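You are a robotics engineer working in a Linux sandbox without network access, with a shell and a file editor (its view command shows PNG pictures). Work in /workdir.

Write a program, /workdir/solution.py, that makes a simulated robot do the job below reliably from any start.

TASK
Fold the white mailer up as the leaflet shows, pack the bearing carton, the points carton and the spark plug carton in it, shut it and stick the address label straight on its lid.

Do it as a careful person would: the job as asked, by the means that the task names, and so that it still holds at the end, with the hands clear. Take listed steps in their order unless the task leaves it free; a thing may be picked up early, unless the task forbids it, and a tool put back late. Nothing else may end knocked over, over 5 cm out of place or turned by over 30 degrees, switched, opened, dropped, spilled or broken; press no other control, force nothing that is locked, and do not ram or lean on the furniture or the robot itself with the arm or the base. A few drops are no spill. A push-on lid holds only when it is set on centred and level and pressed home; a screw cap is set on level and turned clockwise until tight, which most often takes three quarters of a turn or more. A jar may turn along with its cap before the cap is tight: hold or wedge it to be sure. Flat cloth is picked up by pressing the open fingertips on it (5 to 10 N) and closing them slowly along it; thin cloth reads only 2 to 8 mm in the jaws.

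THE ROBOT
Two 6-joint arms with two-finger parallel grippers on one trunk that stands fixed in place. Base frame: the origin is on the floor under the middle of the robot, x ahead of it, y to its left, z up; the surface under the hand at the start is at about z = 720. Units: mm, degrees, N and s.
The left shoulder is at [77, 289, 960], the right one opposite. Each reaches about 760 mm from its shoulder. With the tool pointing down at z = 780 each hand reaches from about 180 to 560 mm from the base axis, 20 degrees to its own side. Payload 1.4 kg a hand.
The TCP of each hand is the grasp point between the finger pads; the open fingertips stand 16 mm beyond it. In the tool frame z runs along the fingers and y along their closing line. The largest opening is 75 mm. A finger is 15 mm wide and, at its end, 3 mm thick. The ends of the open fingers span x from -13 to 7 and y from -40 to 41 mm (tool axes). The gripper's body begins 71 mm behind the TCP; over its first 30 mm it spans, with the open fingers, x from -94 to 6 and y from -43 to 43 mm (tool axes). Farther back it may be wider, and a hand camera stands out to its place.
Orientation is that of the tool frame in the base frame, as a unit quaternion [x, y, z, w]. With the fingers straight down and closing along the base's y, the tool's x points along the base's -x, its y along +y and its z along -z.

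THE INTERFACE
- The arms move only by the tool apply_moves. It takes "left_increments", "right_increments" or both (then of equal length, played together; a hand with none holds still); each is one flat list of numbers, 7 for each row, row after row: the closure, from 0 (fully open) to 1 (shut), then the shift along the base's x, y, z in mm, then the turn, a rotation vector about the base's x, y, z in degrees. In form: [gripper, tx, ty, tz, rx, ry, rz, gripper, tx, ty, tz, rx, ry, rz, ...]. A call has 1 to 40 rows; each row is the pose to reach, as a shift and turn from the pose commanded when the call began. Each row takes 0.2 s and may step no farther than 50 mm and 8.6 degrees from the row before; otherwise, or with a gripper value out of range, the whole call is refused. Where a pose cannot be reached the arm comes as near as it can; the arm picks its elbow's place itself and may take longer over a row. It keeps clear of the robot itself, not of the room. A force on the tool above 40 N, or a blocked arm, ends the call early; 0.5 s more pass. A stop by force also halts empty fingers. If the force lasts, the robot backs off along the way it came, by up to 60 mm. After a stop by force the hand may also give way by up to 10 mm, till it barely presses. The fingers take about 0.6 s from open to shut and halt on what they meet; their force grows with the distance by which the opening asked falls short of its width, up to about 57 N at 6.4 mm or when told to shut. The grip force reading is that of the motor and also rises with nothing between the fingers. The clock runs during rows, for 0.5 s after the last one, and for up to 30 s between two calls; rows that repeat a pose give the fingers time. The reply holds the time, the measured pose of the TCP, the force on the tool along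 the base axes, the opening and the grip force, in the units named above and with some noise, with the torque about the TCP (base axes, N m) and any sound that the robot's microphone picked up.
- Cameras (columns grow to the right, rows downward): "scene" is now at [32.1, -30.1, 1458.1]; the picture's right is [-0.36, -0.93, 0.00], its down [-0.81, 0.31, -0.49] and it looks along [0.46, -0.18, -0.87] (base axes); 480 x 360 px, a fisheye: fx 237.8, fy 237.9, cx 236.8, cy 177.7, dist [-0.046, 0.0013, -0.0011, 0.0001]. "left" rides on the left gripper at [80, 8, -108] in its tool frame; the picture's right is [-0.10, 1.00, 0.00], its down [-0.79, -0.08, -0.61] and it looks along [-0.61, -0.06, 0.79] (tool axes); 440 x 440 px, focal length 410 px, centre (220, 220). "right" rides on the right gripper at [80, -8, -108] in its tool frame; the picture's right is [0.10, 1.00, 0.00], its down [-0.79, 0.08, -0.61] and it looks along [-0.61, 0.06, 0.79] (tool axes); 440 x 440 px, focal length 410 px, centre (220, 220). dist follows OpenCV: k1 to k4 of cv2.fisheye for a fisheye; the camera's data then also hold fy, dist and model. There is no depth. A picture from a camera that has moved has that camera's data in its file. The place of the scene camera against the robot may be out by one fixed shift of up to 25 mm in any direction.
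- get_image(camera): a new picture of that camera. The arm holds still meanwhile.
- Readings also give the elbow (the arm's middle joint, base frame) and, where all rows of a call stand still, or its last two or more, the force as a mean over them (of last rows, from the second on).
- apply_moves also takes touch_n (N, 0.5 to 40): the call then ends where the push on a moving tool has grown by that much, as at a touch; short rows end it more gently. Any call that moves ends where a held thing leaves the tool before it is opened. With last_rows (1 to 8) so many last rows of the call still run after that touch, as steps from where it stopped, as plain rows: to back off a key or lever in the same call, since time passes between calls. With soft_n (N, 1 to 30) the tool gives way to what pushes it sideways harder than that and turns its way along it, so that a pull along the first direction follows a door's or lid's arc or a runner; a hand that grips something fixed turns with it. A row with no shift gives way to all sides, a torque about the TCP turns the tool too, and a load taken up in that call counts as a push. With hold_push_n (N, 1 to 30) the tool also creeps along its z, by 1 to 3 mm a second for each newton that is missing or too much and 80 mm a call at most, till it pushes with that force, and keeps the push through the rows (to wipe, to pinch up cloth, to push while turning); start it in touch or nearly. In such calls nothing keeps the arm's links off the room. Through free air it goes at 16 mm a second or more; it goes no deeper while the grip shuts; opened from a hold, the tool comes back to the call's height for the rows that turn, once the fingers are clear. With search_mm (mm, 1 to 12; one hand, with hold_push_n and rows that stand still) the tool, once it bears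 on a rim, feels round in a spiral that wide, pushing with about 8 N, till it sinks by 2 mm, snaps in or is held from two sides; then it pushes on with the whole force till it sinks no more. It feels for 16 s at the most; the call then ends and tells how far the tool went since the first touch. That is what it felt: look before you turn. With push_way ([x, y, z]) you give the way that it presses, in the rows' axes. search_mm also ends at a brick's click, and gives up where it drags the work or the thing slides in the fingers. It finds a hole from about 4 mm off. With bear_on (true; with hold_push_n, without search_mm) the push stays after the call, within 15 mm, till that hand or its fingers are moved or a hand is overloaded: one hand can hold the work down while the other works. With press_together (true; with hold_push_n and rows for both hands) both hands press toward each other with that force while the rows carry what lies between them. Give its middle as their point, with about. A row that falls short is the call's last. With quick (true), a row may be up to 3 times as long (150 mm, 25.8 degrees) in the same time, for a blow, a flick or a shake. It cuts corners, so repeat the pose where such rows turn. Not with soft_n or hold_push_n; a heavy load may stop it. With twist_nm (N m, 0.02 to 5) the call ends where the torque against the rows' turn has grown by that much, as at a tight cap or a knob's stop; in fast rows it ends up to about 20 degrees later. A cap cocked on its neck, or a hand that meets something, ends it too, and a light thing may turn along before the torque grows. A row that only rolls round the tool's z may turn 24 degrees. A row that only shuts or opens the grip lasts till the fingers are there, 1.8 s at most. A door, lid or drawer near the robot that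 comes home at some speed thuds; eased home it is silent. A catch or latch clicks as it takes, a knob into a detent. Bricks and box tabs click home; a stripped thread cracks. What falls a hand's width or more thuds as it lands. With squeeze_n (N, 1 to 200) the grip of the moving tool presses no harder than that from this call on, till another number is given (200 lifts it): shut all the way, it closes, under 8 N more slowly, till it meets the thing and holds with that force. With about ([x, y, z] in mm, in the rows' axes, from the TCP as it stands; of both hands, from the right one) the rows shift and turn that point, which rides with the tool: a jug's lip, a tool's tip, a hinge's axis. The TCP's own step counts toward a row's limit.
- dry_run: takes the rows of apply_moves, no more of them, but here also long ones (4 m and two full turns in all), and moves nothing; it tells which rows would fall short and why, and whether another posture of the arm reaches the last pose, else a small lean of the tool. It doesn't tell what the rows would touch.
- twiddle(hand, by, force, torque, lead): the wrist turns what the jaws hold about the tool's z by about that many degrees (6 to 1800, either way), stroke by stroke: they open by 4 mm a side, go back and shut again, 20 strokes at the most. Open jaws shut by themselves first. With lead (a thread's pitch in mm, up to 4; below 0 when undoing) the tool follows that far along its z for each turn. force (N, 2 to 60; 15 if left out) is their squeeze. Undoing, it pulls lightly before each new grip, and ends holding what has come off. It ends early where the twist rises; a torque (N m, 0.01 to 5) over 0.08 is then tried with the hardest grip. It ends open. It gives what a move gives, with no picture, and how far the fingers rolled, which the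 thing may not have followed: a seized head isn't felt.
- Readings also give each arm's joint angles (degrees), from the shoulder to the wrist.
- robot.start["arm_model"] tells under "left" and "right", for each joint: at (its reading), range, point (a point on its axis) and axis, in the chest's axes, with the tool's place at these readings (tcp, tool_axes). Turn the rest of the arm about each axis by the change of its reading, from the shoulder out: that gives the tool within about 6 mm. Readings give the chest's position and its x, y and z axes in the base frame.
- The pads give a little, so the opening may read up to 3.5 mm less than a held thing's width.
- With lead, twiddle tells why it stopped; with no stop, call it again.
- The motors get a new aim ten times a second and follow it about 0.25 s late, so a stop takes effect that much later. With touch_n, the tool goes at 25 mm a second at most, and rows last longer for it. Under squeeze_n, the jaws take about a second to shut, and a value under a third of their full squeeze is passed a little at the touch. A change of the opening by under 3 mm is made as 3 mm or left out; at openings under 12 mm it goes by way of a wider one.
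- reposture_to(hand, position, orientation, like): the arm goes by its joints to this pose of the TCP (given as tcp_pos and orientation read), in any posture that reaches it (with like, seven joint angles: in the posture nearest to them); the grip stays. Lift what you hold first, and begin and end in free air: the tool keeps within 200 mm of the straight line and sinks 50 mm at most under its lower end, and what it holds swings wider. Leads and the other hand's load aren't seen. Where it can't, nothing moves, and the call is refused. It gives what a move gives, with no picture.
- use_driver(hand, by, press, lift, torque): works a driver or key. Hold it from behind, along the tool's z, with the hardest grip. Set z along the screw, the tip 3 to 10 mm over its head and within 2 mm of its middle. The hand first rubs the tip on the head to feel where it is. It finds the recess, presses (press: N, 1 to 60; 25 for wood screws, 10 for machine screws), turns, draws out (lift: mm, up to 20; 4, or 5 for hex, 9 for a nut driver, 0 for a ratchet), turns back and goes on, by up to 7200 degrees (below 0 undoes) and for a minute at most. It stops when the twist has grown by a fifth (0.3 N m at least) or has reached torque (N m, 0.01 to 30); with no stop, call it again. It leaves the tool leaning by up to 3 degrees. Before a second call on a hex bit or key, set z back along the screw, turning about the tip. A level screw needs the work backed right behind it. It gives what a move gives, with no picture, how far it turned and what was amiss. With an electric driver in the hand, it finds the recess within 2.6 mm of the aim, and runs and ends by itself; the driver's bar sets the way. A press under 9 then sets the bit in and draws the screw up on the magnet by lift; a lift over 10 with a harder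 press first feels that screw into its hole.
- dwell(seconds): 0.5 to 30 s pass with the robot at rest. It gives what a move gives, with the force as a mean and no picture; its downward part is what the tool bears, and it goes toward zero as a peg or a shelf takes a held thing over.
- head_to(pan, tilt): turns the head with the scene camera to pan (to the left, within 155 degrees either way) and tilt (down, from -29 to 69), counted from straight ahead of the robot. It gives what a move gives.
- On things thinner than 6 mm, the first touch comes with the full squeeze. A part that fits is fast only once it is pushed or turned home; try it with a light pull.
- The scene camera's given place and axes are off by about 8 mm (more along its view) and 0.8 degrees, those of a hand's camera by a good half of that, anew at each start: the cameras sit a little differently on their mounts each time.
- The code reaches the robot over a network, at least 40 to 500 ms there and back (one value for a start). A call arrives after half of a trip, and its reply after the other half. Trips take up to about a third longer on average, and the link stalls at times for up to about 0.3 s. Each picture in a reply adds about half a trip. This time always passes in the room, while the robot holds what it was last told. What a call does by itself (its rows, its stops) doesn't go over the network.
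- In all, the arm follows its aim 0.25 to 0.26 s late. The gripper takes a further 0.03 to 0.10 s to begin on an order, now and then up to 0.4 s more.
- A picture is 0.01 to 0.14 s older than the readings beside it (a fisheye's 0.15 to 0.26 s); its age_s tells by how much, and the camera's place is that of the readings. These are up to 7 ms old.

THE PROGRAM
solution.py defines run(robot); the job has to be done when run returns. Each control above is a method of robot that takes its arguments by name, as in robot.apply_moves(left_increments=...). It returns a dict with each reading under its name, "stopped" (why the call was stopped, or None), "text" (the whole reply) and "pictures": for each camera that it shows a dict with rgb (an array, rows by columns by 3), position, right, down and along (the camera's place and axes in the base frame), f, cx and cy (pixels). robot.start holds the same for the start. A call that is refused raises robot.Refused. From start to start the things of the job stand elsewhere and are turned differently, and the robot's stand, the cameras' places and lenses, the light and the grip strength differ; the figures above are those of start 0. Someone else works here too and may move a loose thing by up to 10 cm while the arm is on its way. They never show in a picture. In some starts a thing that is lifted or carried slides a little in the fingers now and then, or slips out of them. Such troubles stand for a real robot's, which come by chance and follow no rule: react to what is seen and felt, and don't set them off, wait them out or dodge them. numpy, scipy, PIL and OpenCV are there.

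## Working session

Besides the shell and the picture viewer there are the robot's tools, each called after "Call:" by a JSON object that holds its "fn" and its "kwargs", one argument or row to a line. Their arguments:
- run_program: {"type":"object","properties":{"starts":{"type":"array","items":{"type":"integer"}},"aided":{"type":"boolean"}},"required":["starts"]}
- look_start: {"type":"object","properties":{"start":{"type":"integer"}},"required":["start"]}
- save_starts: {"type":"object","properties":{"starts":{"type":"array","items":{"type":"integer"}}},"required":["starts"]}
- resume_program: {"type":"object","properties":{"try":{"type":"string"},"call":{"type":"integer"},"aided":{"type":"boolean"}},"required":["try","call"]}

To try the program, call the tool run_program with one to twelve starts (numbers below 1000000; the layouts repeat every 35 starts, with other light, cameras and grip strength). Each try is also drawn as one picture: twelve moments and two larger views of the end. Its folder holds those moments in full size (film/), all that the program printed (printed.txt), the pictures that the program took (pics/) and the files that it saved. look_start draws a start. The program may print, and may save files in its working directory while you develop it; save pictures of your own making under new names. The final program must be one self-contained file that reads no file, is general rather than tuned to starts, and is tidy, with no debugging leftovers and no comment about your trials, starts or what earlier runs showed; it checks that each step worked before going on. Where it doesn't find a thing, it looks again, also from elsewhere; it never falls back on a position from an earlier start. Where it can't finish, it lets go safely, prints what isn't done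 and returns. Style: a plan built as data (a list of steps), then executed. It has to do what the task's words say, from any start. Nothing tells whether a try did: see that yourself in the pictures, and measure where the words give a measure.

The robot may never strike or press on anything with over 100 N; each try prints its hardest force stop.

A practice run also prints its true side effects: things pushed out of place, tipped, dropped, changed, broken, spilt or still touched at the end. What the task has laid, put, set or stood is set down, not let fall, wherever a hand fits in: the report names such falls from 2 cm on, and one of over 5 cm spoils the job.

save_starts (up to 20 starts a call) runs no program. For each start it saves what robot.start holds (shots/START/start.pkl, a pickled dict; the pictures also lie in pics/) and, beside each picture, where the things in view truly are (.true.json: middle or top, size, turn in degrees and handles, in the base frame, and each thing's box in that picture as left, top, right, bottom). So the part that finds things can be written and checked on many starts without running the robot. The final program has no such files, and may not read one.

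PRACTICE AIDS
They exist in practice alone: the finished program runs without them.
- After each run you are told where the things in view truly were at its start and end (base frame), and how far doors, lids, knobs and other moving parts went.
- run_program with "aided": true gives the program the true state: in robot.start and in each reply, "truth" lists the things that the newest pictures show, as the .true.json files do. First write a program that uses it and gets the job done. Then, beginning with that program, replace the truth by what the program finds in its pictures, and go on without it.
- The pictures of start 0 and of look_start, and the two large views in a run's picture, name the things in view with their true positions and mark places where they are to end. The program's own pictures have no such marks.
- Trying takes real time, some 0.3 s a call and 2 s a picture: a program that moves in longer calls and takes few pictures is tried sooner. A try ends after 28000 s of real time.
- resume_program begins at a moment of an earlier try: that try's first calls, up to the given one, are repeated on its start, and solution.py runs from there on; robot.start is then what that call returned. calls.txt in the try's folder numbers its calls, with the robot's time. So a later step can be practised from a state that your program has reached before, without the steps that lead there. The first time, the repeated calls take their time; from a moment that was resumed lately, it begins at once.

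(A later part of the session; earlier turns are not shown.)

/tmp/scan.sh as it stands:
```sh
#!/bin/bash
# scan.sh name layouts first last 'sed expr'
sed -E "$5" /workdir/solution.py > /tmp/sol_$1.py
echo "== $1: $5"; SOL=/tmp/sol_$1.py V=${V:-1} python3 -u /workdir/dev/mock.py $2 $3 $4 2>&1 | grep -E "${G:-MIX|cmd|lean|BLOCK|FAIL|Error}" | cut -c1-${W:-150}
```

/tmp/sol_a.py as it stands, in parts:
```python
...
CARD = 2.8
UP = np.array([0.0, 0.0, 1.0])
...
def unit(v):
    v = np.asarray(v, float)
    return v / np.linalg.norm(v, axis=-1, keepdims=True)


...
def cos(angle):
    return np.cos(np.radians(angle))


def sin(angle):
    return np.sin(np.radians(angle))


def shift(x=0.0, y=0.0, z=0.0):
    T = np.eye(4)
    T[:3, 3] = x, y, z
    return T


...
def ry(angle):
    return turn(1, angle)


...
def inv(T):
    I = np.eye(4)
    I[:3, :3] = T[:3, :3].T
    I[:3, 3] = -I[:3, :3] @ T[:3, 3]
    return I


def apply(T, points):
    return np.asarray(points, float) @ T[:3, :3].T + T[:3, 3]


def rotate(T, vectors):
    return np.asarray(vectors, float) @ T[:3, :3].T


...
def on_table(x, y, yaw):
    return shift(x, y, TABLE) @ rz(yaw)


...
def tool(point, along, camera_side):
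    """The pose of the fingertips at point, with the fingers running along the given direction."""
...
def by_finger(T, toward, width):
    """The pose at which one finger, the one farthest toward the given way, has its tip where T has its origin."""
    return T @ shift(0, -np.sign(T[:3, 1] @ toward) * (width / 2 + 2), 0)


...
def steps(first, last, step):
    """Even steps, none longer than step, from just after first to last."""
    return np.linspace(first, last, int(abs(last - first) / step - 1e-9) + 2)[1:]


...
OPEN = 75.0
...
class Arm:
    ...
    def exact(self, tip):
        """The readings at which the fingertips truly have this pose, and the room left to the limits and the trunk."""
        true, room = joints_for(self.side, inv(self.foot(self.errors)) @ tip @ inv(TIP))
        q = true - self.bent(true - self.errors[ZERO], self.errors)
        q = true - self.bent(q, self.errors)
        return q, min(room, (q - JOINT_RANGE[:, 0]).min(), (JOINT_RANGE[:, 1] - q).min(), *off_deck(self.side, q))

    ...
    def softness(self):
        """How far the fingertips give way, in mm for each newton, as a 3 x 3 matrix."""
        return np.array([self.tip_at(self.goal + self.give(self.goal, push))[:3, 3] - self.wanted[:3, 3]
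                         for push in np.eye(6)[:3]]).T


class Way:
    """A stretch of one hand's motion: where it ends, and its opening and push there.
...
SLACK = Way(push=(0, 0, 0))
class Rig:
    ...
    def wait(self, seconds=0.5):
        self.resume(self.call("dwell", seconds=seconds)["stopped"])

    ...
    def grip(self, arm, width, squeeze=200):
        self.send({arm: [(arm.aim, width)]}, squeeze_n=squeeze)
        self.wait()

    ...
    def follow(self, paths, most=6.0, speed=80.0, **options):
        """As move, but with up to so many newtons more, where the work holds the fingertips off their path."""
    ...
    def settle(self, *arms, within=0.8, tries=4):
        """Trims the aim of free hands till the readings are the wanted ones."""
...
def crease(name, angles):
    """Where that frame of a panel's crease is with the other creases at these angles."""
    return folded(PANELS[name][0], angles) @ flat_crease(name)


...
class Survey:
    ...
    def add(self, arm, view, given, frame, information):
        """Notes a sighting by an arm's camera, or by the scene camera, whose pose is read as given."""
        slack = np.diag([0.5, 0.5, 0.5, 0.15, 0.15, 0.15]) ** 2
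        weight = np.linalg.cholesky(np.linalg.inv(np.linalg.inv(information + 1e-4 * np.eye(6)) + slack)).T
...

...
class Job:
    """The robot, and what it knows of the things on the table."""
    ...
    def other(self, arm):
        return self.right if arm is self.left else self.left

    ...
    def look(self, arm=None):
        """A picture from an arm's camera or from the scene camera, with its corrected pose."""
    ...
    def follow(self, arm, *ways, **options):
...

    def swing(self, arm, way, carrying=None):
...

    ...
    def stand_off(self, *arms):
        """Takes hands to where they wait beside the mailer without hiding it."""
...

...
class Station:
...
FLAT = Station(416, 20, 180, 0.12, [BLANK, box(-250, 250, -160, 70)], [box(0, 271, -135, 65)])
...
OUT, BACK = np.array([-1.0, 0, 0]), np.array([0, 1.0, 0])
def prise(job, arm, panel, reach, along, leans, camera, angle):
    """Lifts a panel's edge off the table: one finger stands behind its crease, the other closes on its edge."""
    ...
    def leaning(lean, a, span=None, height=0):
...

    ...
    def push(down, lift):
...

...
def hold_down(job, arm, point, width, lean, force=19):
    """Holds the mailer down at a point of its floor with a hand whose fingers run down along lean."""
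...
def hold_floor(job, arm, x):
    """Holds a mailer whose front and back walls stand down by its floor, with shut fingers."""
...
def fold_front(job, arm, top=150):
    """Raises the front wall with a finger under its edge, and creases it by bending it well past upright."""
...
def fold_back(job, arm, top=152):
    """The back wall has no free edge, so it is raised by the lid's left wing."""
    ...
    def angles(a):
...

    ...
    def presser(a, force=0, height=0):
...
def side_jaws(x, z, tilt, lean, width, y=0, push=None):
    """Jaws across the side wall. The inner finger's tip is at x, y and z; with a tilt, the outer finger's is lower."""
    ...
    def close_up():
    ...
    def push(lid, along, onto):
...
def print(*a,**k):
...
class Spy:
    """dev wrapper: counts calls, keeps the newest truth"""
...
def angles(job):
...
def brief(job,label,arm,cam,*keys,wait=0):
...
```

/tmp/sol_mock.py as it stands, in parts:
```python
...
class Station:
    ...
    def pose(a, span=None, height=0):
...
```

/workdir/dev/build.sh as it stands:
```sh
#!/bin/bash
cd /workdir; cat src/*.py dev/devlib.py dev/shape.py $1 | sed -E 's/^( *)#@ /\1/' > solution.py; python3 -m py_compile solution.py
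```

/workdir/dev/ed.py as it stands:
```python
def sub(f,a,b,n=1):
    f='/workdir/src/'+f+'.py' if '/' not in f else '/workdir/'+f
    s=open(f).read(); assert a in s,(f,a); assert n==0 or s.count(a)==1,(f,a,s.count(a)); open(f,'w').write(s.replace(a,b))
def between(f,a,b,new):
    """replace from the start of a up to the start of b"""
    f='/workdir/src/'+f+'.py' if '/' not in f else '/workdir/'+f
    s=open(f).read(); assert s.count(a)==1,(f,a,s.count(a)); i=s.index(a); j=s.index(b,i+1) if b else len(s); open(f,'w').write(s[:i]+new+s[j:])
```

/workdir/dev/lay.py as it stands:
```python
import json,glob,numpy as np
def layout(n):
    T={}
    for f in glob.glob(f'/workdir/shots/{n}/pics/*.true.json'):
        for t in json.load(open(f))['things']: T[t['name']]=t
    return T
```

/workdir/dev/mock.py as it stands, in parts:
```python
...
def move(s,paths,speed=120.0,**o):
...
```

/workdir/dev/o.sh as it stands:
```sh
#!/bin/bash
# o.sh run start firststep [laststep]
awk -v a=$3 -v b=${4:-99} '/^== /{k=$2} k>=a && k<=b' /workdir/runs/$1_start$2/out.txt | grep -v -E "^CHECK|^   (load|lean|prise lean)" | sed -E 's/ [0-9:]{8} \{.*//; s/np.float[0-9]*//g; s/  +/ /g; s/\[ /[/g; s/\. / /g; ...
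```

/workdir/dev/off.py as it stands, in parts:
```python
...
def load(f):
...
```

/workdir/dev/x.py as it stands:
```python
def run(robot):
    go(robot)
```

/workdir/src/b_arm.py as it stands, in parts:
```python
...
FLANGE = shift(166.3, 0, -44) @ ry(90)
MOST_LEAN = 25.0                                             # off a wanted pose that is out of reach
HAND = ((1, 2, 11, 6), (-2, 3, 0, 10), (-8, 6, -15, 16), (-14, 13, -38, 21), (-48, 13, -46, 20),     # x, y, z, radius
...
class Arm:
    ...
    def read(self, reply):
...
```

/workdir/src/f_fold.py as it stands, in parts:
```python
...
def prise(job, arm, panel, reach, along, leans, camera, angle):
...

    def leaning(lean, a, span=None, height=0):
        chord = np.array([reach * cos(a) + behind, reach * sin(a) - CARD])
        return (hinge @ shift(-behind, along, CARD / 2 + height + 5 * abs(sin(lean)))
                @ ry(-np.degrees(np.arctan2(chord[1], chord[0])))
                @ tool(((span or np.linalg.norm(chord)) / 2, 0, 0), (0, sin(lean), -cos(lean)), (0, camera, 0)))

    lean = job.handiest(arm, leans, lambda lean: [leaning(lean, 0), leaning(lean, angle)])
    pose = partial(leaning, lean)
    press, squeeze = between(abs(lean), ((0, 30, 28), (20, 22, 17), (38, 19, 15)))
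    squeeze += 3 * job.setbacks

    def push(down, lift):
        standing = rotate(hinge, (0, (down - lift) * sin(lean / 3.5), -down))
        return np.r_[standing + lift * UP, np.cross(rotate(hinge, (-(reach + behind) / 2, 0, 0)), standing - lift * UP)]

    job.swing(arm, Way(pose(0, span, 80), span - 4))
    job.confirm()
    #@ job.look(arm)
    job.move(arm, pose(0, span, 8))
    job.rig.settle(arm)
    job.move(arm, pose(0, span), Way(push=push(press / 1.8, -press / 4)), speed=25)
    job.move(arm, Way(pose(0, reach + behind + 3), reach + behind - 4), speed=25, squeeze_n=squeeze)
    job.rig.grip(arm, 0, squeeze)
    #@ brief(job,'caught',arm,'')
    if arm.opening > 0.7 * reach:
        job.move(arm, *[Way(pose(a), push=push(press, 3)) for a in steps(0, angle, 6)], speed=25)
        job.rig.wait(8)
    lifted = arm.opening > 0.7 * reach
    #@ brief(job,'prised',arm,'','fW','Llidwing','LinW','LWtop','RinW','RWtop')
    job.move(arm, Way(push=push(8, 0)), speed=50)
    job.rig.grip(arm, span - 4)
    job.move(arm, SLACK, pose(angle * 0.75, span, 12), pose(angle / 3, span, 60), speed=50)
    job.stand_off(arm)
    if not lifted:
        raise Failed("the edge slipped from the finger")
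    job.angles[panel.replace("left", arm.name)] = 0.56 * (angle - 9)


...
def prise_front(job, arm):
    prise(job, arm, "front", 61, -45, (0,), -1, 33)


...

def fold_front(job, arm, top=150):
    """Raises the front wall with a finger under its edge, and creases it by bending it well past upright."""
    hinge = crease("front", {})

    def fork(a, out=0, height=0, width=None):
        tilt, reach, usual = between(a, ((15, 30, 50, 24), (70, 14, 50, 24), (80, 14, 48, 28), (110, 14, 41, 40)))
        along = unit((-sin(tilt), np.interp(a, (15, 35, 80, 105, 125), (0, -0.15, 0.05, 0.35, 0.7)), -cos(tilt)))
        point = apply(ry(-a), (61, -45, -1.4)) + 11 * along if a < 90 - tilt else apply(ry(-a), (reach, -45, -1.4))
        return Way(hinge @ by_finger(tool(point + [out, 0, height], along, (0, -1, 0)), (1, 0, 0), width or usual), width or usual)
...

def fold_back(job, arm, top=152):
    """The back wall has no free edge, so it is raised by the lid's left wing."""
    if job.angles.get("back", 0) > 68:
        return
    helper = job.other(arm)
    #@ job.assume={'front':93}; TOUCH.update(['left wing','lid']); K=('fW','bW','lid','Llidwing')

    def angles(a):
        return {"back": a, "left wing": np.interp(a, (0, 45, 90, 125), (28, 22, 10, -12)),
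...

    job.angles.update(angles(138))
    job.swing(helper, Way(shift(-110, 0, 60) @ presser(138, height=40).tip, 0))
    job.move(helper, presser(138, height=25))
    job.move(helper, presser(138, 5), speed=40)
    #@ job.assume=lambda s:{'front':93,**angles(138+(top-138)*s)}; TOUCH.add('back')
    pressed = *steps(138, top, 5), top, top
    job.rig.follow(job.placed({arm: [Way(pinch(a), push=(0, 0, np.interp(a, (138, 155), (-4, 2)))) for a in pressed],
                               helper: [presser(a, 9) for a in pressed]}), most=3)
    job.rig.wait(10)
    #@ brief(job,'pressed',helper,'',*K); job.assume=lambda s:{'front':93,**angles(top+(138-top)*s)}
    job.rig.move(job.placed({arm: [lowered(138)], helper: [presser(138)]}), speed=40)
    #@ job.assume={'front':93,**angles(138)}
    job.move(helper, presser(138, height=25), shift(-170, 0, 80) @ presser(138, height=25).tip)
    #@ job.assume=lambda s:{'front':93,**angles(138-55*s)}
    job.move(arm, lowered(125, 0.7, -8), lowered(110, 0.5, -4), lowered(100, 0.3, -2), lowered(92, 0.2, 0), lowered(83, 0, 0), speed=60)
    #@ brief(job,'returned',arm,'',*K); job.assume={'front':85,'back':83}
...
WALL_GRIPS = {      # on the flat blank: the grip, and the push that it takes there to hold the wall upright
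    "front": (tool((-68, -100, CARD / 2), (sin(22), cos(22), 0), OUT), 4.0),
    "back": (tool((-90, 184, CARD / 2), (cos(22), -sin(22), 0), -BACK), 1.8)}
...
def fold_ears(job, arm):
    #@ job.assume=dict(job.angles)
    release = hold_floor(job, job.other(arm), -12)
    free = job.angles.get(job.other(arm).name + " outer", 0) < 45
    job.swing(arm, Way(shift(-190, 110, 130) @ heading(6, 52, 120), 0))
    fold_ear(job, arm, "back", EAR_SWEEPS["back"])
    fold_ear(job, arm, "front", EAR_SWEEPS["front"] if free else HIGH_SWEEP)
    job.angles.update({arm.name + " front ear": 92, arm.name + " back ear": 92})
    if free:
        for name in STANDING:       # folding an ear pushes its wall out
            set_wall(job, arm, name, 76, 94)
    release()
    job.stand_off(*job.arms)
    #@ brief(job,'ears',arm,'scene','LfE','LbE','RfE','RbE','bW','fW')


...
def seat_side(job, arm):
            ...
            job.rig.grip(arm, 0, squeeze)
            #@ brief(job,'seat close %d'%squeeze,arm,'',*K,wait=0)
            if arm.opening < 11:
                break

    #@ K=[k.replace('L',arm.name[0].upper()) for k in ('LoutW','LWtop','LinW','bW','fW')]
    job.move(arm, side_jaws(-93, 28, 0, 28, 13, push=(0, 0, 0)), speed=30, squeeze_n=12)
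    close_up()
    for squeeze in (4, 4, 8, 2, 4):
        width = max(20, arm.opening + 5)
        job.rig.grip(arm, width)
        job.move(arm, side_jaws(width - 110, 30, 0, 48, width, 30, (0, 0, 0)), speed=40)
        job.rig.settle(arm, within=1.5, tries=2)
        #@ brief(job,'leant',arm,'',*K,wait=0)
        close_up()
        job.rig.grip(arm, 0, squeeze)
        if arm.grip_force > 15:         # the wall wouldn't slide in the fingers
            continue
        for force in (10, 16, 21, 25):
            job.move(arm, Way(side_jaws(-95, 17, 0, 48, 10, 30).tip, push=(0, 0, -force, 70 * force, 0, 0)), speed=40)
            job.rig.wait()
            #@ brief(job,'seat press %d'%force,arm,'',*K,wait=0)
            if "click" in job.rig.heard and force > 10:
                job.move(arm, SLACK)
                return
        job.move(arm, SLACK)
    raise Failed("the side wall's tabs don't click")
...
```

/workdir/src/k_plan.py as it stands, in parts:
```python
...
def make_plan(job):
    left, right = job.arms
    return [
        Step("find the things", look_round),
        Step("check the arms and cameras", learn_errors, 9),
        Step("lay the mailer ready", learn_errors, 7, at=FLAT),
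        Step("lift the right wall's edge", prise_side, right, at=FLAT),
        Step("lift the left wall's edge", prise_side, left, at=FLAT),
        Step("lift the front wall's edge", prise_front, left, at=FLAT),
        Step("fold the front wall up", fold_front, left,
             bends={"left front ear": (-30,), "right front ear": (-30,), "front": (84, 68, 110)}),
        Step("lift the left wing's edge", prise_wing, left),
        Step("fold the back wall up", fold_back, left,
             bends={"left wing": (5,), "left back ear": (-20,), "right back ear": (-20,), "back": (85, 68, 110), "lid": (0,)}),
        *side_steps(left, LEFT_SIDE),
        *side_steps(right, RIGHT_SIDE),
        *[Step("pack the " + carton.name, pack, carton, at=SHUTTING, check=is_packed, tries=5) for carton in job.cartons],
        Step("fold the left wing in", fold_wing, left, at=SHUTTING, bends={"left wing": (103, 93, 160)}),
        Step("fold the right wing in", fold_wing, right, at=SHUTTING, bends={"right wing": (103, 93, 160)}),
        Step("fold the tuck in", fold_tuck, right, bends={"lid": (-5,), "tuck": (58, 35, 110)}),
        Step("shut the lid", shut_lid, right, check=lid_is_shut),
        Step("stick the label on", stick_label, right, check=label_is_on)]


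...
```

```bash
cd /workdir; cat > /tmp/dev.py <<'E'
import numpy as np,glob
G={}; exec(open('/workdir/src/a_geom.py').read()+open('/workdir/src/b_arm.py').read(),G)
chain,gap=G['chain'],G['gap']
np.set_printoptions(precision=0,suppress=True,linewidth=200)
for f in sorted(glob.glob('/workdir/runs/103*/log.txt')):
    L=np.loadtxt(f); out=[]
    for r in L:
        s=int(r[0]); A,B=chain(s,r[1:7])[0],chain(s,r[7:13])[0]; d,a=gap(A,B)
        if d>108: out.append('%s%d/%d°/F%.0f@%d'%('r_l'[s+1],d,a,np.linalg.norm(r[13:16]),B[0,3]))
    print(f.split('/')[3],*dict.fromkeys(out))
E
python3 /tmp/dev.py | cut -c1-400
```

```text
103_start10 r108/15°/F23@472 r109/16°/F21@473 l114/16°/F18@599 r112/16°/F24@412 r112/16°/F23@412 r112/17°/F23@412 r120/19°/F22@413 r121/19°/F21@413 r121/19°/F21@414 r120/19°/F21@413 r116/18°/F23@410 r117/19°/F23@410 r117/19°/F24@410 r117/19°/F22@410 r118/19°/F22@410 r118/19°/F23@410 l112/19°/F22@388 l112/19°/F23@388 l113/19°/F23@389 l112/19°/F23@387 l112/19°/F25@387 l112/19°/F24@387 l113/19°/F24@3
103_start22 r135/19°/F21@484 r135/19°/F20@484 r136/19°/F20@485 r133/19°/F20@408 r134/19°/F20@408 r134/19°/F20@409 r136/21°/F18@403 r136/21°/F19@403 r135/21°/F19@402 r135/21°/F20@402 r135/21°/F20@403 r135/21°/F19@401 r130/21°/F20@408 r131/21°/F20@408 r113/17°/F22@406 r113/17°/F22@405 r114/17°/F21@406 r114/17°/F22@406 r130/20°/F20@407 r130/20°/F19@407 r130/21°/F19@407 r130/21°/F20@407 l120/23°/F20@4
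103_start23 r108/15°/F22@479 r108/15°/F23@479 r108/15°/F23@478 r109/15°/F22@480 l112/16°/F19@600 r109/15°/F24@415 r108/15°/F24@415 r109/15°/F24@416 r109/16°/F24@416 r108/17°/F23@403 r108/17°/F24@403 r109/17°/F23@403 r108/17°/F22@403 r109/17°/F24@404 r110/18°/F24@404 r110/18°/F23@404 l116/21°/F21@432 l133/24°/F23@430 l111/20°/F21@428
103_start24 r108/16°/F22@461 r109/16°/F22@461 r109/17°/F21@463 r115/17°/F22@405 r115/17°/F22@404 r123/20°/F22@399 r123/20°/F22@400 r123/20°/F21@400 r122/20°/F22@400 r122/20°/F21@400 r117/20°/F20@400 r117/20°/F21@400 r117/20°/F22@399 r117/20°/F20@399 r117/20°/F21@399 l112/20°/F26@431 r118/20°/F21@400 r118/20°/F20@400 r109/18°/F15@416
103_start26 r118/19°/F22@395 r118/20°/F22@395 r118/20°/F22@394 r119/20°/F22@395 r118/20°/F20@395 r118/20°/F21@394 r111/19°/F22@396 r110/19°/F21@395 r111/19°/F28@396 r111/19°/F26@396 r111/19°/F26@395 r111/19°/F27@395 r112/19°/F26@396 r112/19°/F27@396 l113/20°/F26@431
103_start28 l123/17°/F19@629 l121/17°/F21@623 l120/17°/F21@622
103_start29 l112/16°/F19@595 l121/22°/F34@423 l110/19°/F24@426 l124/22°/F26@423 l112/20°/F25@414
103_start30 l117/17°/F18@603 l110/16°/F17@602 r116/19°/F21@404 r116/19°/F22@404 r116/19°/F22@403 r116/19°/F21@403 r117/19°/F22@403 r110/18°/F23@403 r110/18°/F23@402 r111/19°/F23@403 r111/19°/F22@403 r111/19°/F23@404 r112/19°/F23@404 r112/19°/F22@404 r112/19°/F21@404 l115/20°/F31@429 l135/24°/F34@428 r112/19°/F24@404 r108/18°/F20@404 r108/18°/F22@403 r108/18°/F21@404 r108/18°/F21@403 r109/18°/F20@4
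103_start31 r114/18°/F25@392 r114/19°/F25@393 r114/19°/F24@393 l110/19°/F26@425 l116/20°/F37@427 l117/20°/F38@427 r108/18°/F24@395 r109/18°/F24@396 r109/18°/F23@396 r109/18°/F22@396 l113/21°/F25@416
103_start32 r110/16°/F22@480 r110/16°/F22@481 r110/16°/F23@481 r112/16°/F22@482 l115/16°/F18@607 l108/15°/F17@607 r111/16°/F24@417 r111/16°/F23@418 r111/16°/F22@418 r112/16°/F23@418 r113/18°/F22@404 r112/18°/F22@404 r110/18°/F25@404 r110/18°/F24@404 r111/18°/F24@404 r111/18°/F23@405 r111/18°/F24@405 r110/18°/F21@407 r111/18°/F21@408
103_start33 r112/17°/F22@459 r112/17°/F21@459 r115/17°/F20@462 r115/17°/F22@392 r115/17°/F23@392 r115/17°/F22@393 r133/21°/F22@394 r136/21°/F21@396 r135/21°/F21@395 r136/21°/F21@395 r136/21°/F22@395 r129/21°/F21@401 r129/21°/F20@401 r129/21°/F19@401 r112/17°/F22@401 r112/17°/F21@401 r112/17°/F21@400 r131/21°/F25@402 r132/21°/F25@403 r131/21°/F25@403 r131/21°/F26@403 r130/20°/F25@402 r130/20°/F26@4
103_start34 l123/17°/F19@595 l113/17°/F17@593 r115/19°/F23@405 r116/19°/F22@407 r117/19°/F22@408 r117/19°/F21@408 r117/19°/F23@408 r117/19°/F21@407 r112/19°/F22@405 r113/19°/F23@406 r113/19°/F22@406 r115/19°/F23@408 r115/19°/F22@408 r115/19°/F21@409 r117/20°/F21@410 r116/20°/F22@410 r116/20°/F21@410 r116/20°/F23@410 r117/20°/F24@411 r117/20°/F21@411 r117/20°/F22@411
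```

```bash
cd /workdir; W=200 dev/o.sh 103 32 9 9 | head -24; for x in -12 -24 -36; do N=20 V=1 /tmp/scan.sh a 32,22,34 9 9 "s/hold_floor\(job, job.other\(arm\), -12\)/hold_floor(job, job.other(arm), $x)/"; done
```

```text
== 9 fold the left ears in
[470] at [426 43] -92.5 share 0.98 err [-4.9 -0.3 -0.5]
[473] at [426 43] -92.6 share 0.97 err [-5 0.3 -0.6] f=91/76
[499] at [412 11] -89.9 share 0.98 err [-4.6 0.4 0.1]
[502] at [412 12] -90.1 share 0.99 err [-5.1 1.1 -0.1]
[514] at [412 12] -90.0 share 0.99 err [-5.1 0.6 -0 ]
[533] back ear l [-57.9 48.2 19.7] F[-0.9 -1.2 1.5] w0 g43 bW=77 fW=87 LbE=162 LfE=-13 RbE=-13 RfE=-13 [417,11,721] -90
[553] front ear l [-60.5 -44.7 17.9] F[-0.9 -1 0.9] w0 g44 bW=77 fW=80 LbE=96 LfE=160 RbE=-13 RfE=-13 [417,11,721] -90
 [557] left hand out of reach, approached as far as the arm can: row 4 (row 4: the arm would meet the other arm; short by 8.0 mm and 0.0 degrees)
[559] gripped l [-71.3 -70.8 45.7] F[-2.1 -1.2 1.9] w3 g23 bW=77 fW=76 LbE=96 LfE=96 lid=1 RbE=-13 RfE=-13 [417,11,721] -90
 [561] left hand out of reach, approached as far as the arm can: row 2 (row 2: the arm would meet the other arm; short by 9.0 mm and 2.0 degrees)
 [562] left hand out of reach, approached as far as the arm can: row 1 (row 1: the arm would meet the other arm; short by 13.0 mm and 2.0 degrees)
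 [563] left hand out of reach, approached as far as the arm can: row 1 (row 1: the arm would meet the other arm; short by 18.0 mm and 3.0 degrees)
 [564] left hand out of reach, approached as far as the arm can: row 1 (row 1: the arm would meet the other arm; short by 23.0 mm and 4.0 degrees)
 [565] left hand out of reach, approached as far as the arm can: row 1 (row 1: the arm would meet the other arm; short by 28.0 mm and 5.0 degrees)
 [566] left hand out of reach, approached as far as the arm can: row 1 (row 1: the arm would meet the other arm; short by 29.0 mm and 5.0 degrees)
[567] righted l [-74.5 -65.6 45.7] F[-3.8 -5 9.1] w3 g24 bW=77 fW=84 LbE=96 LfE=96 lid=1 RbE=-13 RfE=-13 [417,11,721] -90
 [568] left hand out of reach, approached as far as the arm can: row 1 (row 1: the arm would meet the other arm; short by 19.0 mm and 5.0 degrees)
Trouble as I tried to fold the left ears in: a pose is out of reach: row 1 (row 1: the arm would meet the other arm; short by 19.0 mm and 5.0 degrees).
[572] trouble l [-75.6 -65.4 45.3] F[-3.5 -5.1 8.9] w3 r [6 -1.6 6.7] F[2.4 -1.4 21.8] w0 | bW=77 fW=84 LbE=96 LfE=96 LinW=20 Llidwing=1 LoutW=0 lid=1 RbE=-13 RfE=-13 Rlidwing=0 RoutW=0 | [417, 11, 72
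[585] at [412 10] -89.9 share 1.00 err [-4.8 0.3 0.1] f=86 LfE=4 b=78 LbE=100
[585] at [412 10] -90.0 share 0.99 err [-4.8 0.3 0 ]
[588] at [412 11] -90.2 share 0.99 err [-5.1 0.9 -0.2] LfE=4/95
[600] at [412 11] -90.1 share 0.99 err [-5.2 0.6 -0.1] LfE=4/95
== a: s/hold_floor\(job, job.other\(arm\), -12\)/hold_floor(job, job.other(arm), -12)/
    fold_ears1827/hold_floo1639:  BLOCK 7 r 15.2
    fold_ears1835/set_wall1812: MIX 27 plate/motor 3/4
    set_wall1815: MIX 7 plate/plate 8/10 true 11 plate/plate BLOCK 1 l 4.0
    fold_ears1835/set_wall1820: MIX 17 plate/plate 0/2 true 14 plate/plate
    fold_ears1835/set_wall1822: MIX 19 plate/plate 0/5
    fold_ears1836/<lambda>1641:  BLOCK 7 r 15.2
    fold_ears1827/hold_floo1639:  BLOCK -9 r 17.1
    fold_ears1835/set_wall1812: MIX 27 plate/motor 4/5
    set_wall1815: MIX 5 plate/plate 9/10 true 11 plate/plate BLOCK 0 l 4.0
    fold_ears1835/set_wall1820: MIX 15 plate/plate 0/2 true 14 plate/plate
    fold_ears1835/set_wall1822: MIX 17 plate/plate 0/5
    fold_ears1836/<lambda>1641:  BLOCK -7 r 15.2
    fold_ears1835/set_wall1812: MIX 27 plate/motor 3/4
    set_wall1815: MIX 7 plate/plate 8/10 true 11 plate/plate BLOCK 1 l 4.0
    fold_ears1835/set_wall1820: MIX 17 plate/plate 0/2 true 14 plate/plate
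    fold_ears1835/set_wall1822: MIX 20 plate/plate 0/5
== a: s/hold_floor\(job, job.other\(arm\), -12\)/hold_floor(job, job.other(arm), -24)/
    set_wall1815: MIX 12 plate/plate 8/10 BLOCK 1 l 4.0
    fold_ears1835/set_wall1820: MIX 21 plate/plate 0/2
    fold_ears1835/set_wall1822: MIX 23 plate/plate 0/5
    fold_ears1827/hold_floo1639:  BLOCK -6 r 17.1
    set_wall1815: MIX 10 plate/plate 8/10 BLOCK 0 l 4.0
    fold_ears1835/set_wall1820: MIX 19 plate/plate 0/2
    fold_ears1835/set_wall1822: MIX 21 plate/plate 0/5
    fold_ears1836/<lambda>1641:  BLOCK -4 r 15.2
    set_wall1815: MIX 12 plate/plate 9/10 BLOCK 1 l 4.0
    fold_ears1835/set_wall1820: MIX 22 plate/plate 0/2
    fold_ears1835/set_wall1822: MIX 24 plate/plate 0/5
== a: s/hold_floor\(job, job.other\(arm\), -12\)/hold_floor(job, job.other(arm), -36)/
    set_wall1815: MIX 21 plate/plate 8/10 BLOCK 1 l 4.0
    fold_ears1835/set_wall1820: MIX 28 plate/plate 0/2
    fold_ears1827/hold_floo1639:  BLOCK -4 r 17.1
    set_wall1815: MIX 19 plate/plate 8/10 BLOCK 0 l 4.0
    fold_ears1835/set_wall1820: MIX 26 plate/plate 0/2
    fold_ears1835/set_wall1822: MIX 29 plate/plate 0/5
    fold_ears1836/<lambda>1641:  BLOCK -2 r 15.2
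    set_wall1815: MIX 22 plate/plate 8/10 BLOCK 1 l 4.0
    fold_ears1835/set_wall1820: MIX 28 plate/plate 0/2
```

```bash
cd /workdir; for l in 30 38; do G="MIX|cmd|lean|FAIL|Error|\[l" N=20 V=2 /tmp/scan.sh a 32,22,12 9 9 "s/hold_floor\(job, job.other\(arm\), -12\)/hold_floor(job, job.other(arm), -24)/; s/\(sin\(22\), cos\(22\), 0\), OUT/(sin($l), cos($l), 0), OUT/" | grep -E "==|set_wall"; done
```

```text
== a: s/hold_floor\(job, job.other\(arm\), -12\)/hold_floor(job, job.other(arm), -24)/; s/\(sin\(22\), cos\(22\), 0\), OUT/(sin(30), cos(30), 0), OUT/
    set_wall1815: MIX 28 plate/plate 8/10 BLOCK 1 l 4.0
    set_wall1815: [l lid:f1@-1 -1] [l left wing:f2@11 -1] [l lid:f2@-1 -1] [l left wing:f1@23 -1]
    fold_ears1835/set_wall1820: [l lid:f1@1 -1] [l left wing:f1@22 -1] [l left wing:f2@6 -1]
    set_wall1815: MIX 27 plate/plate 8/10 BLOCK 0 l 4.0
    set_wall1815: [l lid:f2@-0 -1] [l left wing:f2@11 -1] [l lid:f1@-0 -1] [l left wing:f1@23 -1]
    fold_ears1835/set_wall1820: [l lid:f1@1 -1] [l left wing:f1@22 -1] [l left wing:f2@6 -1]
    set_wall1815: MIX 29 plate/plate 8/10 BLOCK 1 l 4.0
    set_wall1815: [l lid:f2@-0 -1] [l left wing:f2@11 -1] [l lid:f1@-0 -1] [l left wing:f1@23 -1]
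    fold_ears1835/set_wall1820: [l lid:f1@6 0] [l left wing:f1@22 -1] [l lid:f2@1 -1] [l left wing:f2@6 -1]
== a: s/hold_floor\(job, job.other\(arm\), -12\)/hold_floor(job, job.other(arm), -24)/; s/\(sin\(22\), cos\(22\), 0\), OUT/(sin(38), cos(38), 0), OUT/
    set_wall1815: [l lid:f1@-1 -1] [l left wing:f2@11 -1] [l lid:f2@-1 -1] [l left wing:f1@23 -1]
    fold_ears1835/set_wall1820: [l lid:f1@1 -1] [l left wing:f1@22 -1] [l left wing:f2@6 -1]
    set_wall1815: [l lid:f2@-0 -1] [l left wing:f2@11 -1] [l lid:f1@-0 -1] [l left wing:f1@23 -1]
    fold_ears1835/set_wall1820: [l lid:f1@1 -1] [l left wing:f1@22 -1] [l left wing:f2@6 -1]
    set_wall1815: [l lid:f2@-0 -1] [l left wing:f2@11 -1] [l lid:f1@-0 -1] [l left wing:f1@23 -1]
    fold_ears1835/set_wall1820: [l lid:f1@6 0] [l left wing:f1@22 -1] [l lid:f2@1 -1] [l left wing:f2@6 -1]
```

```bash
cd /workdir/dev; python3 - <<'E'
from ed import *
sub('f_fold','''    def leaning(lean, a, span=None, height=0):
        chord = np.array([reach * cos(a) + behind, reach * sin(a) - CARD])
        return (hinge @ shift(-behind, along,''','''    def leaning(lean, a, span=None, height=0, out=0):
        chord = np.array([reach * cos(a) + behind, reach * sin(a) - CARD])
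        return (hinge @ shift(out - behind, along,''')
sub('f_fold','''    press, squeeze = between(abs(lean), ((0, 30, 28), (20, 22, 17), (38, 19, 15)))
    squeeze += 3 * job.setbacks
''','''    press, squeeze = between(abs(lean), ((20, 22, 17), (38, 19, 15)))
    squeeze += 3 * job.setbacks
''')
sub('f_fold','''    job.rig.settle(arm)
    job.move(arm, pose(0, span), Way(push=push(press / 1.8''','''    job.rig.settle(arm)
    press = min(press, MOST_GIVE / np.linalg.norm(arm.softness() @ rotate(job.frame, unit(push(1, 0)[:3]) * (arm.side, 1, 1))))
    #@ print('   prise press',round(press,1),lean)
    job.move(arm, pose(0, span), Way(push=push(press / 1.8''')
sub('f_fold','''    job.move(arm, SLACK, pose(angle * 0.75, span, 12), pose(angle / 3, span, 60), speed=50)''','''    job.move(arm, SLACK, pose(angle * 0.75, span, 12, 3), pose(angle / 2, span, 28, 10), pose(angle / 3, span, 60, 14), speed=50)''')
sub('f_fold','prise(job, arm, "front", 61, -45, (0,), -1, 33)','prise(job, arm, "front", 61, -45, (20,), -1, 33)')
sub('b_arm','''MOST_LEAN = 25.0 ''','''MOST_GIVE = 112.0                                            # an arm that gives way farther counts as blocked
MOST_LEAN = 25.0 ''')
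between('f_fold','def fold_front(','def fold_back(','''def fold_front(job, arm, top=148):
    """Raises the front wall with a finger under its edge, and creases it by bending it well past upright."""
    hinge = crease("front", {})

    def spot(a):
        """Where the finger bears on the wall, in the crease's frame."""
        return apply(ry(-a), (np.interp(a, (70, 110), (50, 46)), -45, -1.4))

    def fork(a, out=0, height=0, width=None):
        tilt, usual = between(a, ((15, 30, 24), (70, 14, 24), (80, 14, 28), (110, 14, 40)))
        along = unit((-sin(tilt), np.interp(a, (15, 35, 80, 105, 125), (0, -0.15, 0.05, 0.35, 0.7)), -cos(tilt)))
        point = apply(ry(-a), (61, -45, -1.4)) + 11 * along if a < 90 - tilt else spot(a)
        return Way(hinge @ by_finger(tool(point + [out, 0, height], along, (0, -1, 0)), (1, 0, 0), width or usual), width or usual)

    def pushing(a, force=None):
        normal = rotate(hinge @ ry(-a), UP)
        return Way(fork(a).tip, fork(a).width, (force or np.interp(a, (20, 140), (3.5, 6.5))) * normal, loose=bool(force) * normal)

    release = hold_down(job, job.other(arm), (-63, 55), OPEN, (sin(42), 0))
    first = np.clip(job.angles["front"], 11, 100)
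    job.swing(arm, fork(first, 16, 60, 24 + first / 4))
    #@ job.look(arm)
    job.move(arm, fork(first, 16, 0, 24 + first / 4))
    job.rig.settle(arm)
    job.move(arm, fork(first, 12, -3), fork(first, 0, -3), pushing(first + 9), speed=30)
    #@ job.assume=lambda s:{'front':20+s*100}; TOUCH.add('front')
    job.follow(arm, *map(pushing, steps(first + 9, 120, 10)), most=8)
    a, force, arm.extra = 120, 5.0, np.zeros(3)
    for _ in range(14):
        x, _, z = apply(inv(job.frame @ hinge) @ arm.tip @ inv(arm.wanted) @ job.frame @ hinge, spot(a))
        reached = np.degrees(np.arctan2(z, x))
        #@ brief(job,'front %.0f r%.0f %.1f N'%(reached,np.hypot(x,z),force),arm,'','fW','LfE'); job.assume={'front':reached}
        if reached > top:
            break
        a, force = reached + 5, min(force + np.clip((a - reached) / 4, 0, 1.2), 14)
        job.follow(arm, pushing(a, force), most=2, speed=50)
    job.rig.wait(10)
    #@ brief(job,'front',arm,'','fW'); job.assume=lambda s:{'front':top-s*(top-80)}
    job.move(arm, *[Way(fork(a).tip, fork(a).width, (0, 0, 0)) for a in steps(a, 92, 12)], speed=60)
    #@ job.assume={'front':85}
    job.move(arm, fork(88, width=12), fork(74, width=6), speed=40)
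    #@ brief(job,'eased',arm,'','fW')
    job.move(arm, fork(82, 8, width=22), fork(82, 8, 70, 22))
    job.angles["front"] = 84
    release()
    job.stand_off(*job.arms)


''')
sub('f_fold','def fold_back(job, arm, top=152):','def fold_back(job, arm, top=155):')
sub('f_fold','helper: [presser(a, 9) for a in pressed]','helper: [presser(a, np.interp(a, (138, 155), (9, 11.5))) for a in pressed]')
sub('f_fold','(sin(22), cos(22), 0), OUT), 4.0)','(sin(32), cos(32), 0), OUT), 4.0)')
sub('f_fold','''    release = hold_floor(job, job.other(arm), -12)
    free = job.angles.get(job.other(arm).name + " outer", 0) < 45
''','''    free = job.angles.get(job.other(arm).name + " outer", 0) < 45
    release = hold_floor(job, job.other(arm), -24 if free else -12)
''')
between('f_fold','    for squeeze in (4, 4, 8, 2, 4):','        for force in (10, 16, 21, 25):','''    for _ in range(4):
        width = max(20, arm.opening + 5)
        job.rig.grip(arm, width)
        job.move(arm, side_jaws(width - 110, 30, 0, 48, width, 30, (0, 0, 0)), speed=40)
        job.rig.settle(arm, within=1.5, tries=2)
        #@ brief(job,'leant',arm,'',*K,wait=0)
        close_up()
        snug = max(arm.opening + 1, 8.5)            # loose enough for the wall to slide in the fingers
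        job.rig.grip(arm, snug + 10)
        job.rig.grip(arm, snug)
''')
sub('k_plan','''fold_front, left,
''','''fold_front, left, at=FLAT,
''')
sub('k_plan','prise_wing, left),','prise_wing, left, at=FLAT),')
E
cd ..; dev/build.sh dev/x.py; V=2 python3 -u dev/mock.py 24,22 3 8 2>&1 | cut -c1-200
```

```text
#### layout 24 [(416, 50, -86), (415, 30, -88), (395, 140, -86), (440, 0, -90)]
  == 3 lift the right wall's edge
   prise press 22.0 -20
  == 4 lift the left wall's edge
   prise press 22.0 -20
  == 5 lift the front wall's edge
   prise press 22.0 20
  == 6 fold the front wall up
    do2285/fold_fron1669: [l DECK 0]
    do2285/fold_fron1671: [l front:f1@-1 1] [l DECK 0] [l front:f2@-0 -1]
    fold_fron1673: MIX 28 plate/plate 9/19 BLOCK 4 l 5.3
    fold_fron1682: [l LOAD -11] BLOCK -2 l 11.0
    fold_fron1682: [l LOAD -13] BLOCK -12 l 12.2
    fold_fron1682: [l LOAD -14] BLOCK -17 l 13.0
    fold_fron1682: [l LOAD -14] BLOCK -17 l 13.5
    fold_fron1682: [l LOAD -15] BLOCK -10 l 13.9
    fold_fron1682: [l LOAD -15] BLOCK 1 l 13.9
    fold_fron1682: [l LOAD -16]
    fold_fron1682: [l LOAD -15]
    fold_fron1682: [l LOAD -15]
    fold_fron1682: [l LOAD -14]
  == 7 lift the left wing's edge
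   prise press 16.8 -30
    prise_win1618/prise1596:  BLOCK 7 l 14.0
  == 8 fold the back wall up
    fold_back1727/hold_down1630: [r front:plate@81 4]
    fold_back1740: [l left wing:plate@73 4] [l left wing:f1@41 -1]
    do2285/fold_back1742: [l left wing:f1@59 -0]
    fold_back1746: [l left wing:f1@26 -1] [l left wing:f2@27 -1] BLOCK 4 l 6.1
    fold_back1748/<lambda>1632: [r front:plate@81 4]
    fold_back1750: [l left wing:f1@23 -1]
    do2285/fold_back1760: [r back:f1@-0 -1]
    do2285/fold_back1763: [l left wing:f1@43 -1]
    do2285/fold_back1771: [l left wing:f1@24 -1] [l left wing:f2@24 -1]
    do2285/fold_back1773: [l left wing:f1@25 -1]
    do2285/fold_back1775: [l left wing:f1@26 -1]
   10 s
#### layout 22 [(404, 30, -93), (415, 100, -83), (371, 170, -89), (440, 70, -90)]
  == 3 lift the right wall's edge
   prise press 22.0 -20
  == 4 lift the left wall's edge
   prise press 22.0 -20
  == 5 lift the front wall's edge
   prise press 22.0 20
  == 6 fold the front wall up
    do2285/fold_fron1669: [l DECK 0] lean left 5
    do2285/fold_fron1671: [l DECK 0]
    fold_fron1673: MIX 30 plate/plate 9/20 BLOCK 2 l 5.1
    fold_fron1682:  BLOCK 4 l 9.8
    fold_fron1682: [l LOAD -12] BLOCK -7 l 11.0
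    fold_fron1682: [l LOAD -14] BLOCK -19 l 12.2
    fold_fron1682: [l LOAD -15] BLOCK -24 l 13.4
    fold_fron1682: [l LOAD -15] BLOCK -24 l 13.6
    fold_fron1682: [l LOAD -15] BLOCK -18 l 13.9
    fold_fron1682: [l LOAD -15] BLOCK -4 l 13.9
    fold_fron1682: [l LOAD -15]
    fold_fron1682: [l LOAD -15]
    fold_fron1682: [l LOAD -14]
    fold_fron1682: [l LOAD -13] [l DECK 0]
  == 7 lift the left wing's edge
   prise press 16.4 -30
    prise_win1618/prise1591:  BLOCK 7 l 13.3
    prise_win1618/prise1592:  BLOCK 7 l 13.3
    prise_win1618/prise1596:  BLOCK 5 l 13.5
  == 8 fold the back wall up
    fold_back1727/hold_down1630: [r front:plate@81 4]
    fold_back1740: [l left wing:f1@41 -1]
    do2285/fold_back1742: [l left wing:f1@59 -0]
    fold_back1746: [l left wing:f2@26 -1] BLOCK 5 l 6.1
    fold_back1748/<lambda>1632: [r front:plate@81 4]
    fold_back1750: [l left wing:f1@27 -1]
    do2285/fold_back1763: [l left wing:f2@43 -1] [l left wing:f1@43 -1]
    do2285/fold_back1771: [l left wing:f2@27 -1]
    do2285/fold_back1773: [l left wing:f1@25 -1]
    do2285/fold_back1775: [l left wing:f1@34 -1]
   10 s
```

```bash
cd /workdir; W=220 dev/o.sh 103 22 13 13 | head -30; grep -n -A14 "^class Carton" src/c_see.py | head -5; sed -n '/^class Carton/,/^def find_label/p' src/c_see.py
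```

```text
== 13 pack the bearing carton
[983] at [395 219] -84.2 share 0.98 err [-10.5 -1.4 -0.2]
[986] at [395 219] -84.3 share 0.96 err [-10.4 -1 -0.3]
[1012] at [436 65] -90.1 share 0.97 err [-9.7 -1.4 -0.1]
 close look bearing carton [-3.4 -9.3 -0.2] -6.2 ((0.7915792), (1.0))
 gripped 11 51.7 11.5
[1040] at [436 65] -90.2 share 0.97 err [-9.7 -1.2 -0.2]
 [1056] STOP stopped in row 1 (left hand): the force on the tool passed its limit at 40 N (the readings are from after the stop); the commanded pose is now the measured one
 stop dev ('l', array([-0.2, 0.2, -0.1, 2.1, -2.6, -0.8]), array([12., 4]), array([35., 41., 119., -19., 114., 25])) ('r', array([-0.1, 0 , 0.4, 0.1, -0.5, -0.5]), array([3., 1]), array([-49., 8., 103., 65., 92., -4]))
[1059] set l [-23.9 25.7 5.9] F[-1.3 -0.1 2.9] w59 g0 
[1063] at [460 -34] -88.7 share 0.92 err [-10.6 -0.9 0.3]
Trouble as I tried to pack the bearing carton: it isn't seen to be done.
[1067] trouble l [-469.3 -121.2 187 ] F[1.2 -1.5 -0.8] w59 | LinW=100 Llidwing=-2 | [471, -33, 721] yaw -89 tilt 0
[1079] at [460 -34] -88.7 share 0.92 err [-10.7 -0.9 0.3]
Trouble as I tried to pack the bearing carton: the bearing carton isn't found.
[1103] trouble | | [471, -33, 721] yaw -89 tilt 0
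[1115] at [460 -34] -88.7 share 0.91 err [-10.7 -0.9 0.3]
Trouble as I tried to pack the bearing carton: the bearing carton isn't found.
[1139] trouble | | [471, -33, 721] yaw -89 tilt 0
[1151] at [460 -34] -88.7 share 0.93 err [-10.6 -0.9 0.3]
Trouble as I tried to pack the bearing carton: the bearing carton isn't found.
[1175] trouble | | [471, -33, 721] yaw -89 tilt 0
[1187] at [460 -34] -88.6 share 0.93 err [-10.6 -0.9 0.4]
Trouble as I tried to pack the bearing carton: the bearing carton isn't found.
[1211] trouble | | [471, -33, 721] yaw -89 tilt 0
GAVE UP pack the bearing carton
[1225] failed | | [471, -33, 721] yaw -89 tilt 0
257:class Carton:
258-    """One of the things to pack: its size, the test of its colour, its place in the mailer, and how it is held for that."""
259-
260-    def __init__(self, name, size, colour, slot, dip, ahead):
261-        self.name, self.size, self.colour, self.slot = name, size, colour, slot
class Carton:
    """One of the things to pack: its size, the test of its colour, its place in the mailer, and how it is held for that."""

    def __init__(self, name, size, colour, slot, dip, ahead):
        self.name, self.size, self.colour, self.slot = name, size, colour, slot
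        self.frame = None           # its x runs along the faces that are gripped for packing
        self.packing_grasp = self.grasp(dip, ahead)

    def grasp(self, dip, ahead, turn=0, roll=180):
        """The fingertips' pose in the carton's frame, a share of its length ahead of its middle, and its width there."""
        length, width = np.roll(self.size[:2], turn // 90)
        return rz(turn) @ shift(ahead * length, 0, self.size[2] / 2 - 1) @ heading(0, dip, roll), width

    def like_turns(self):
        """The turns that leave the carton's shape as it is."""
        return range(0, 360, 90 if self.size[0] == self.size[1] else 180)

    def faces(self, frame):
        return cuboid(frame, self.size)

    def coloured(self, view, where):
        """How much of this carton's colour shows at its best place among some cells of the map, and that place."""
        colour = self.colour(view) * view.free * (view.light > 0.2)
        return peak(blur(view.plan(colour, self.size[2]), 2.5) * where)

    def find(self, view, where):
        """The carton's frame on the table, or None."""
        score, place = self.coloured(view, where)
        if score < 0.12:
            return None
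        frame = seek(view, [(view.foreign, self.faces)], on_table(*place[:2], 0), 30, range(0, 180, 10), 2.5)
        frame, share = fit_place(view, view.foreign, self.faces, frame)
        #@ self.note=score,share
        return frame if share > 0.5 else None


def is_blue(view):
    return view.blue - view.red > 1.05


def is_red(view):
    return view.red > 0.27


def is_yellow(view):
    return (view.blue < -0.3) & (view.red < 0.15)


def list_cartons():
    return [Carton("bearing carton", (52, 52, 18), is_blue, (-22, 28), 48, -0.1),
            Carton("points carton", (40, 60, 20), is_red, (-22, -26), 65, 0.18),
            Carton("spark plug carton", (88, 24, 24), is_yellow, (41, 2), 58, 0)]


def find_label(view, where):
```

```bash
cd /workdir; cat > /tmp/soft.py <<'E'
import sys; sys.argv=['x','24']
src=open('/workdir/dev/mock.py').read().split('#MAIN')[0]; exec(src)
class R: start=pickle.load(open(f'/workdir/shots/24/start.pkl','rb')); Refused=KeyError
job=Job(Spy(R())); arm=job.left; hinge=crease('front',{})
for fr in (on_table(416,50,-86),on_table(380,150,-78),on_table(416,-20,-94)):
  job.frame=fr
  for side,tilt in ((0.7,14),(0.5,14),(0.35,14),(0.7,0),(0.5,0),(0.5,-15),(0.7,-15),(0.7,25)):
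    out=[]
    for a in (140,150):
        along=unit((-sin(tilt),side,-cos(tilt))); T=hinge@by_finger(tool(apply(ry(-a),(46,-45,-1.4)),along,(0,-1,0)),(1,0,0),40)
        q,room=arm.exact(fr@T); arm.goal=q; S=arm.softness(); n=rotate(fr@hinge@ry(-a),UP); al=rotate(fr@hinge,along)
        for k in (0,0.3,0.6):
            t=al-n*(al@n); f=n+k*t; out.append('%.1f'%(np.linalg.norm(S@f)))
        out.append('|')
    print(side,tilt,round(room),*out)
  print()
E
python3 /tmp/soft.py
```

```text
0.7 14 47 3.2 2.1 1.2 | 2.9 2.0 1.4 |
0.5 14 51 2.9 1.9 1.1 | 2.4 1.7 1.4 |
0.35 14 56 2.7 1.8 1.2 | 1.9 1.5 1.4 |
0.7 0 56 4.4 3.1 2.1 | 3.4 2.4 1.7 |
0.5 0 60 4.3 3.0 2.0 | 3.2 2.2 1.7 |
0.5 -15 45 5.7 4.5 3.5 | 4.7 3.6 2.8 |
0.7 -15 50 5.6 4.4 3.4 | 4.6 3.5 2.7 |
0.7 25 37 2.7 1.7 0.9 | 3.4 2.3 1.4 |

0.7 14 28 3.3 2.3 1.3 | 2.3 1.4 0.6 |
0.5 14 32 3.0 2.0 1.1 | 1.8 1.1 0.6 |
0.35 14 35 2.9 1.9 1.1 | 1.5 0.9 0.6 |
0.7 0 43 4.7 3.5 2.2 | 3.4 2.3 1.3 |
0.5 0 46 4.7 3.4 2.1 | 3.2 2.1 1.2 |
0.5 -15 52 6.1 4.8 3.6 | 4.9 3.6 2.5 |
0.7 -15 49 6.0 4.7 3.5 | 4.8 3.6 2.5 |
0.7 25 18 2.4 1.6 0.9 | 2.4 1.4 0.5 |

0.7 14 59 3.4 2.3 1.5 | 3.3 2.5 1.9 |
0.5 14 61 3.0 2.0 1.5 | 2.8 2.2 2.0 |
0.35 14 62 2.7 1.9 1.6 | 2.3 2.0 2.0 |
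0.7 0 56 4.4 3.2 2.2 | 3.7 2.7 2.2 |
0.5 0 60 4.3 3.1 2.3 | 3.4 2.6 2.3 |
0.5 -15 36 5.7 4.5 3.7 | 4.8 3.8 3.3 |
0.7 -15 44 5.6 4.4 3.5 | 4.8 3.8 3.2 |
0.7 25 48 3.0 2.0 1.2 | 3.9 2.8 2.0 |
```

```bash
cd /workdir; awk '$1>=1020 && $1<=1062' runs/103_start22/moves.txt | cut -c1-150; ls runs/103_start22/v_10[2-6]* runs/103_start22/s_10*; python3 dev/sheet.py 2>&1 | tail -3; cat dev/sheet.py
```

```text
1020 l want[-411.   56.   34.] miss[ 2. -9. -4.] push[0. 0. 0.] w75 g0 dq[ 0.  1.  0. -2. -0. -2.]
1029 l want[-433.   61.    8.] miss[ 3. -7. -4.] push[0. 0. 0.] w75 g0 dq[-0.  1. -1. -1. -0. -1.]
1037 l want[-433.   61.   30.] miss[  1.  -6. -10.] push[0. 0. 0.] w52 g11 dq[ 0. -2. -0.  0.  0. -0.]
1038 l want[-175.  -40.   33.] miss[ -3. -16. -12.] push[0. 0. 0.] w52 g11 dq[-0. -2. -0. -2. -1. -1.]
1041 l want[-22.  23.  78.] miss[-5. -6. -7.] push[0. 0. 0.] w52 g10 dq[-0.  1. -1. -1. -1. -1.]
1046 l want[-22.  23.  18.] miss[-6. 40. 50.] push[0. 0. 0.] w54 g13 dq[ 1.  4.  2.  4. -6. -0.]
1055 l want[-22.  23.   8.] miss[-6. 45. 59.] push[0. 0. 0.] w55 g12 dq[ 1.  5.  1.  5. -8. -0.]
1060 l want[-175.  -40.   98.] miss[-1. -4. -0.] push[0. 0. 0.] w59 g0 dq[-0. -1.  0. -1. -1. -1.]
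1061 l want[-370. -107.  190.] miss[-0.  2. -3.] push[0. 0. 0.] w59 g0 dq[-0.  1. -1.  2. -0. -0.]
runs/103_start22/s_1059_set_left.png
runs/103_start22/s_1065_trouble_scene.png
runs/103_start22/s_1066_trouble_left.png
runs/103_start22/s_1067_trouble_right.png
runs/103_start22/v_1040_scene.pkl
runs/103_start22/v_1063_scene.pkl
103_start23 64
import cv2,glob,sys,os,numpy as np
# contact sheet of the s_*.png of the newest (or given) run: sheet.py [run] [pattern] [first] [last] [size]
run=sys.argv[1] if len(sys.argv)>1 and sys.argv[1]!='-' else os.path.basename(max(glob.glob('/workdir/runs/*'),key=os.path.getmtime))
pat=sys.argv[2] if len(sys.argv)>2 else ''
f=sorted(glob.glob(f'/workdir/runs/{run}/s_*{pat}*.png'),key=lambda x:int(os.path.basename(x).split('_')[1]))
if len(sys.argv)>4: f=f[int(sys.argv[3]):int(sys.argv[4])]
S=int(sys.argv[5]) if len(sys.argv)>5 else 330
ims=[]
for x in f:
    im=cv2.imread(x); im=im[70:270,140:340] if 'scene' in x else im[::-1,::-1]
    im=cv2.resize(im,(S,S),interpolation=cv2.INTER_CUBIC if 'scene' in x else cv2.INTER_AREA); cv2.putText(im,os.path.basename(x)[2:-4],(3,14),0,.5,(0,255,255),1); ims.append(im)
if os.path.exists('/workdir/v/a.png'): os.remove('/workdir/v/a.png')
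if ims:
    n=min(len(ims),1700//S); ims+=[0*ims[0]]*(-len(ims)%n)
    cv2.imwrite('/workdir/v/a.png',np.vstack([np.hstack(ims[i:i+n]) for i in range(0,len(ims),n)]))
print(run,len(f))
```

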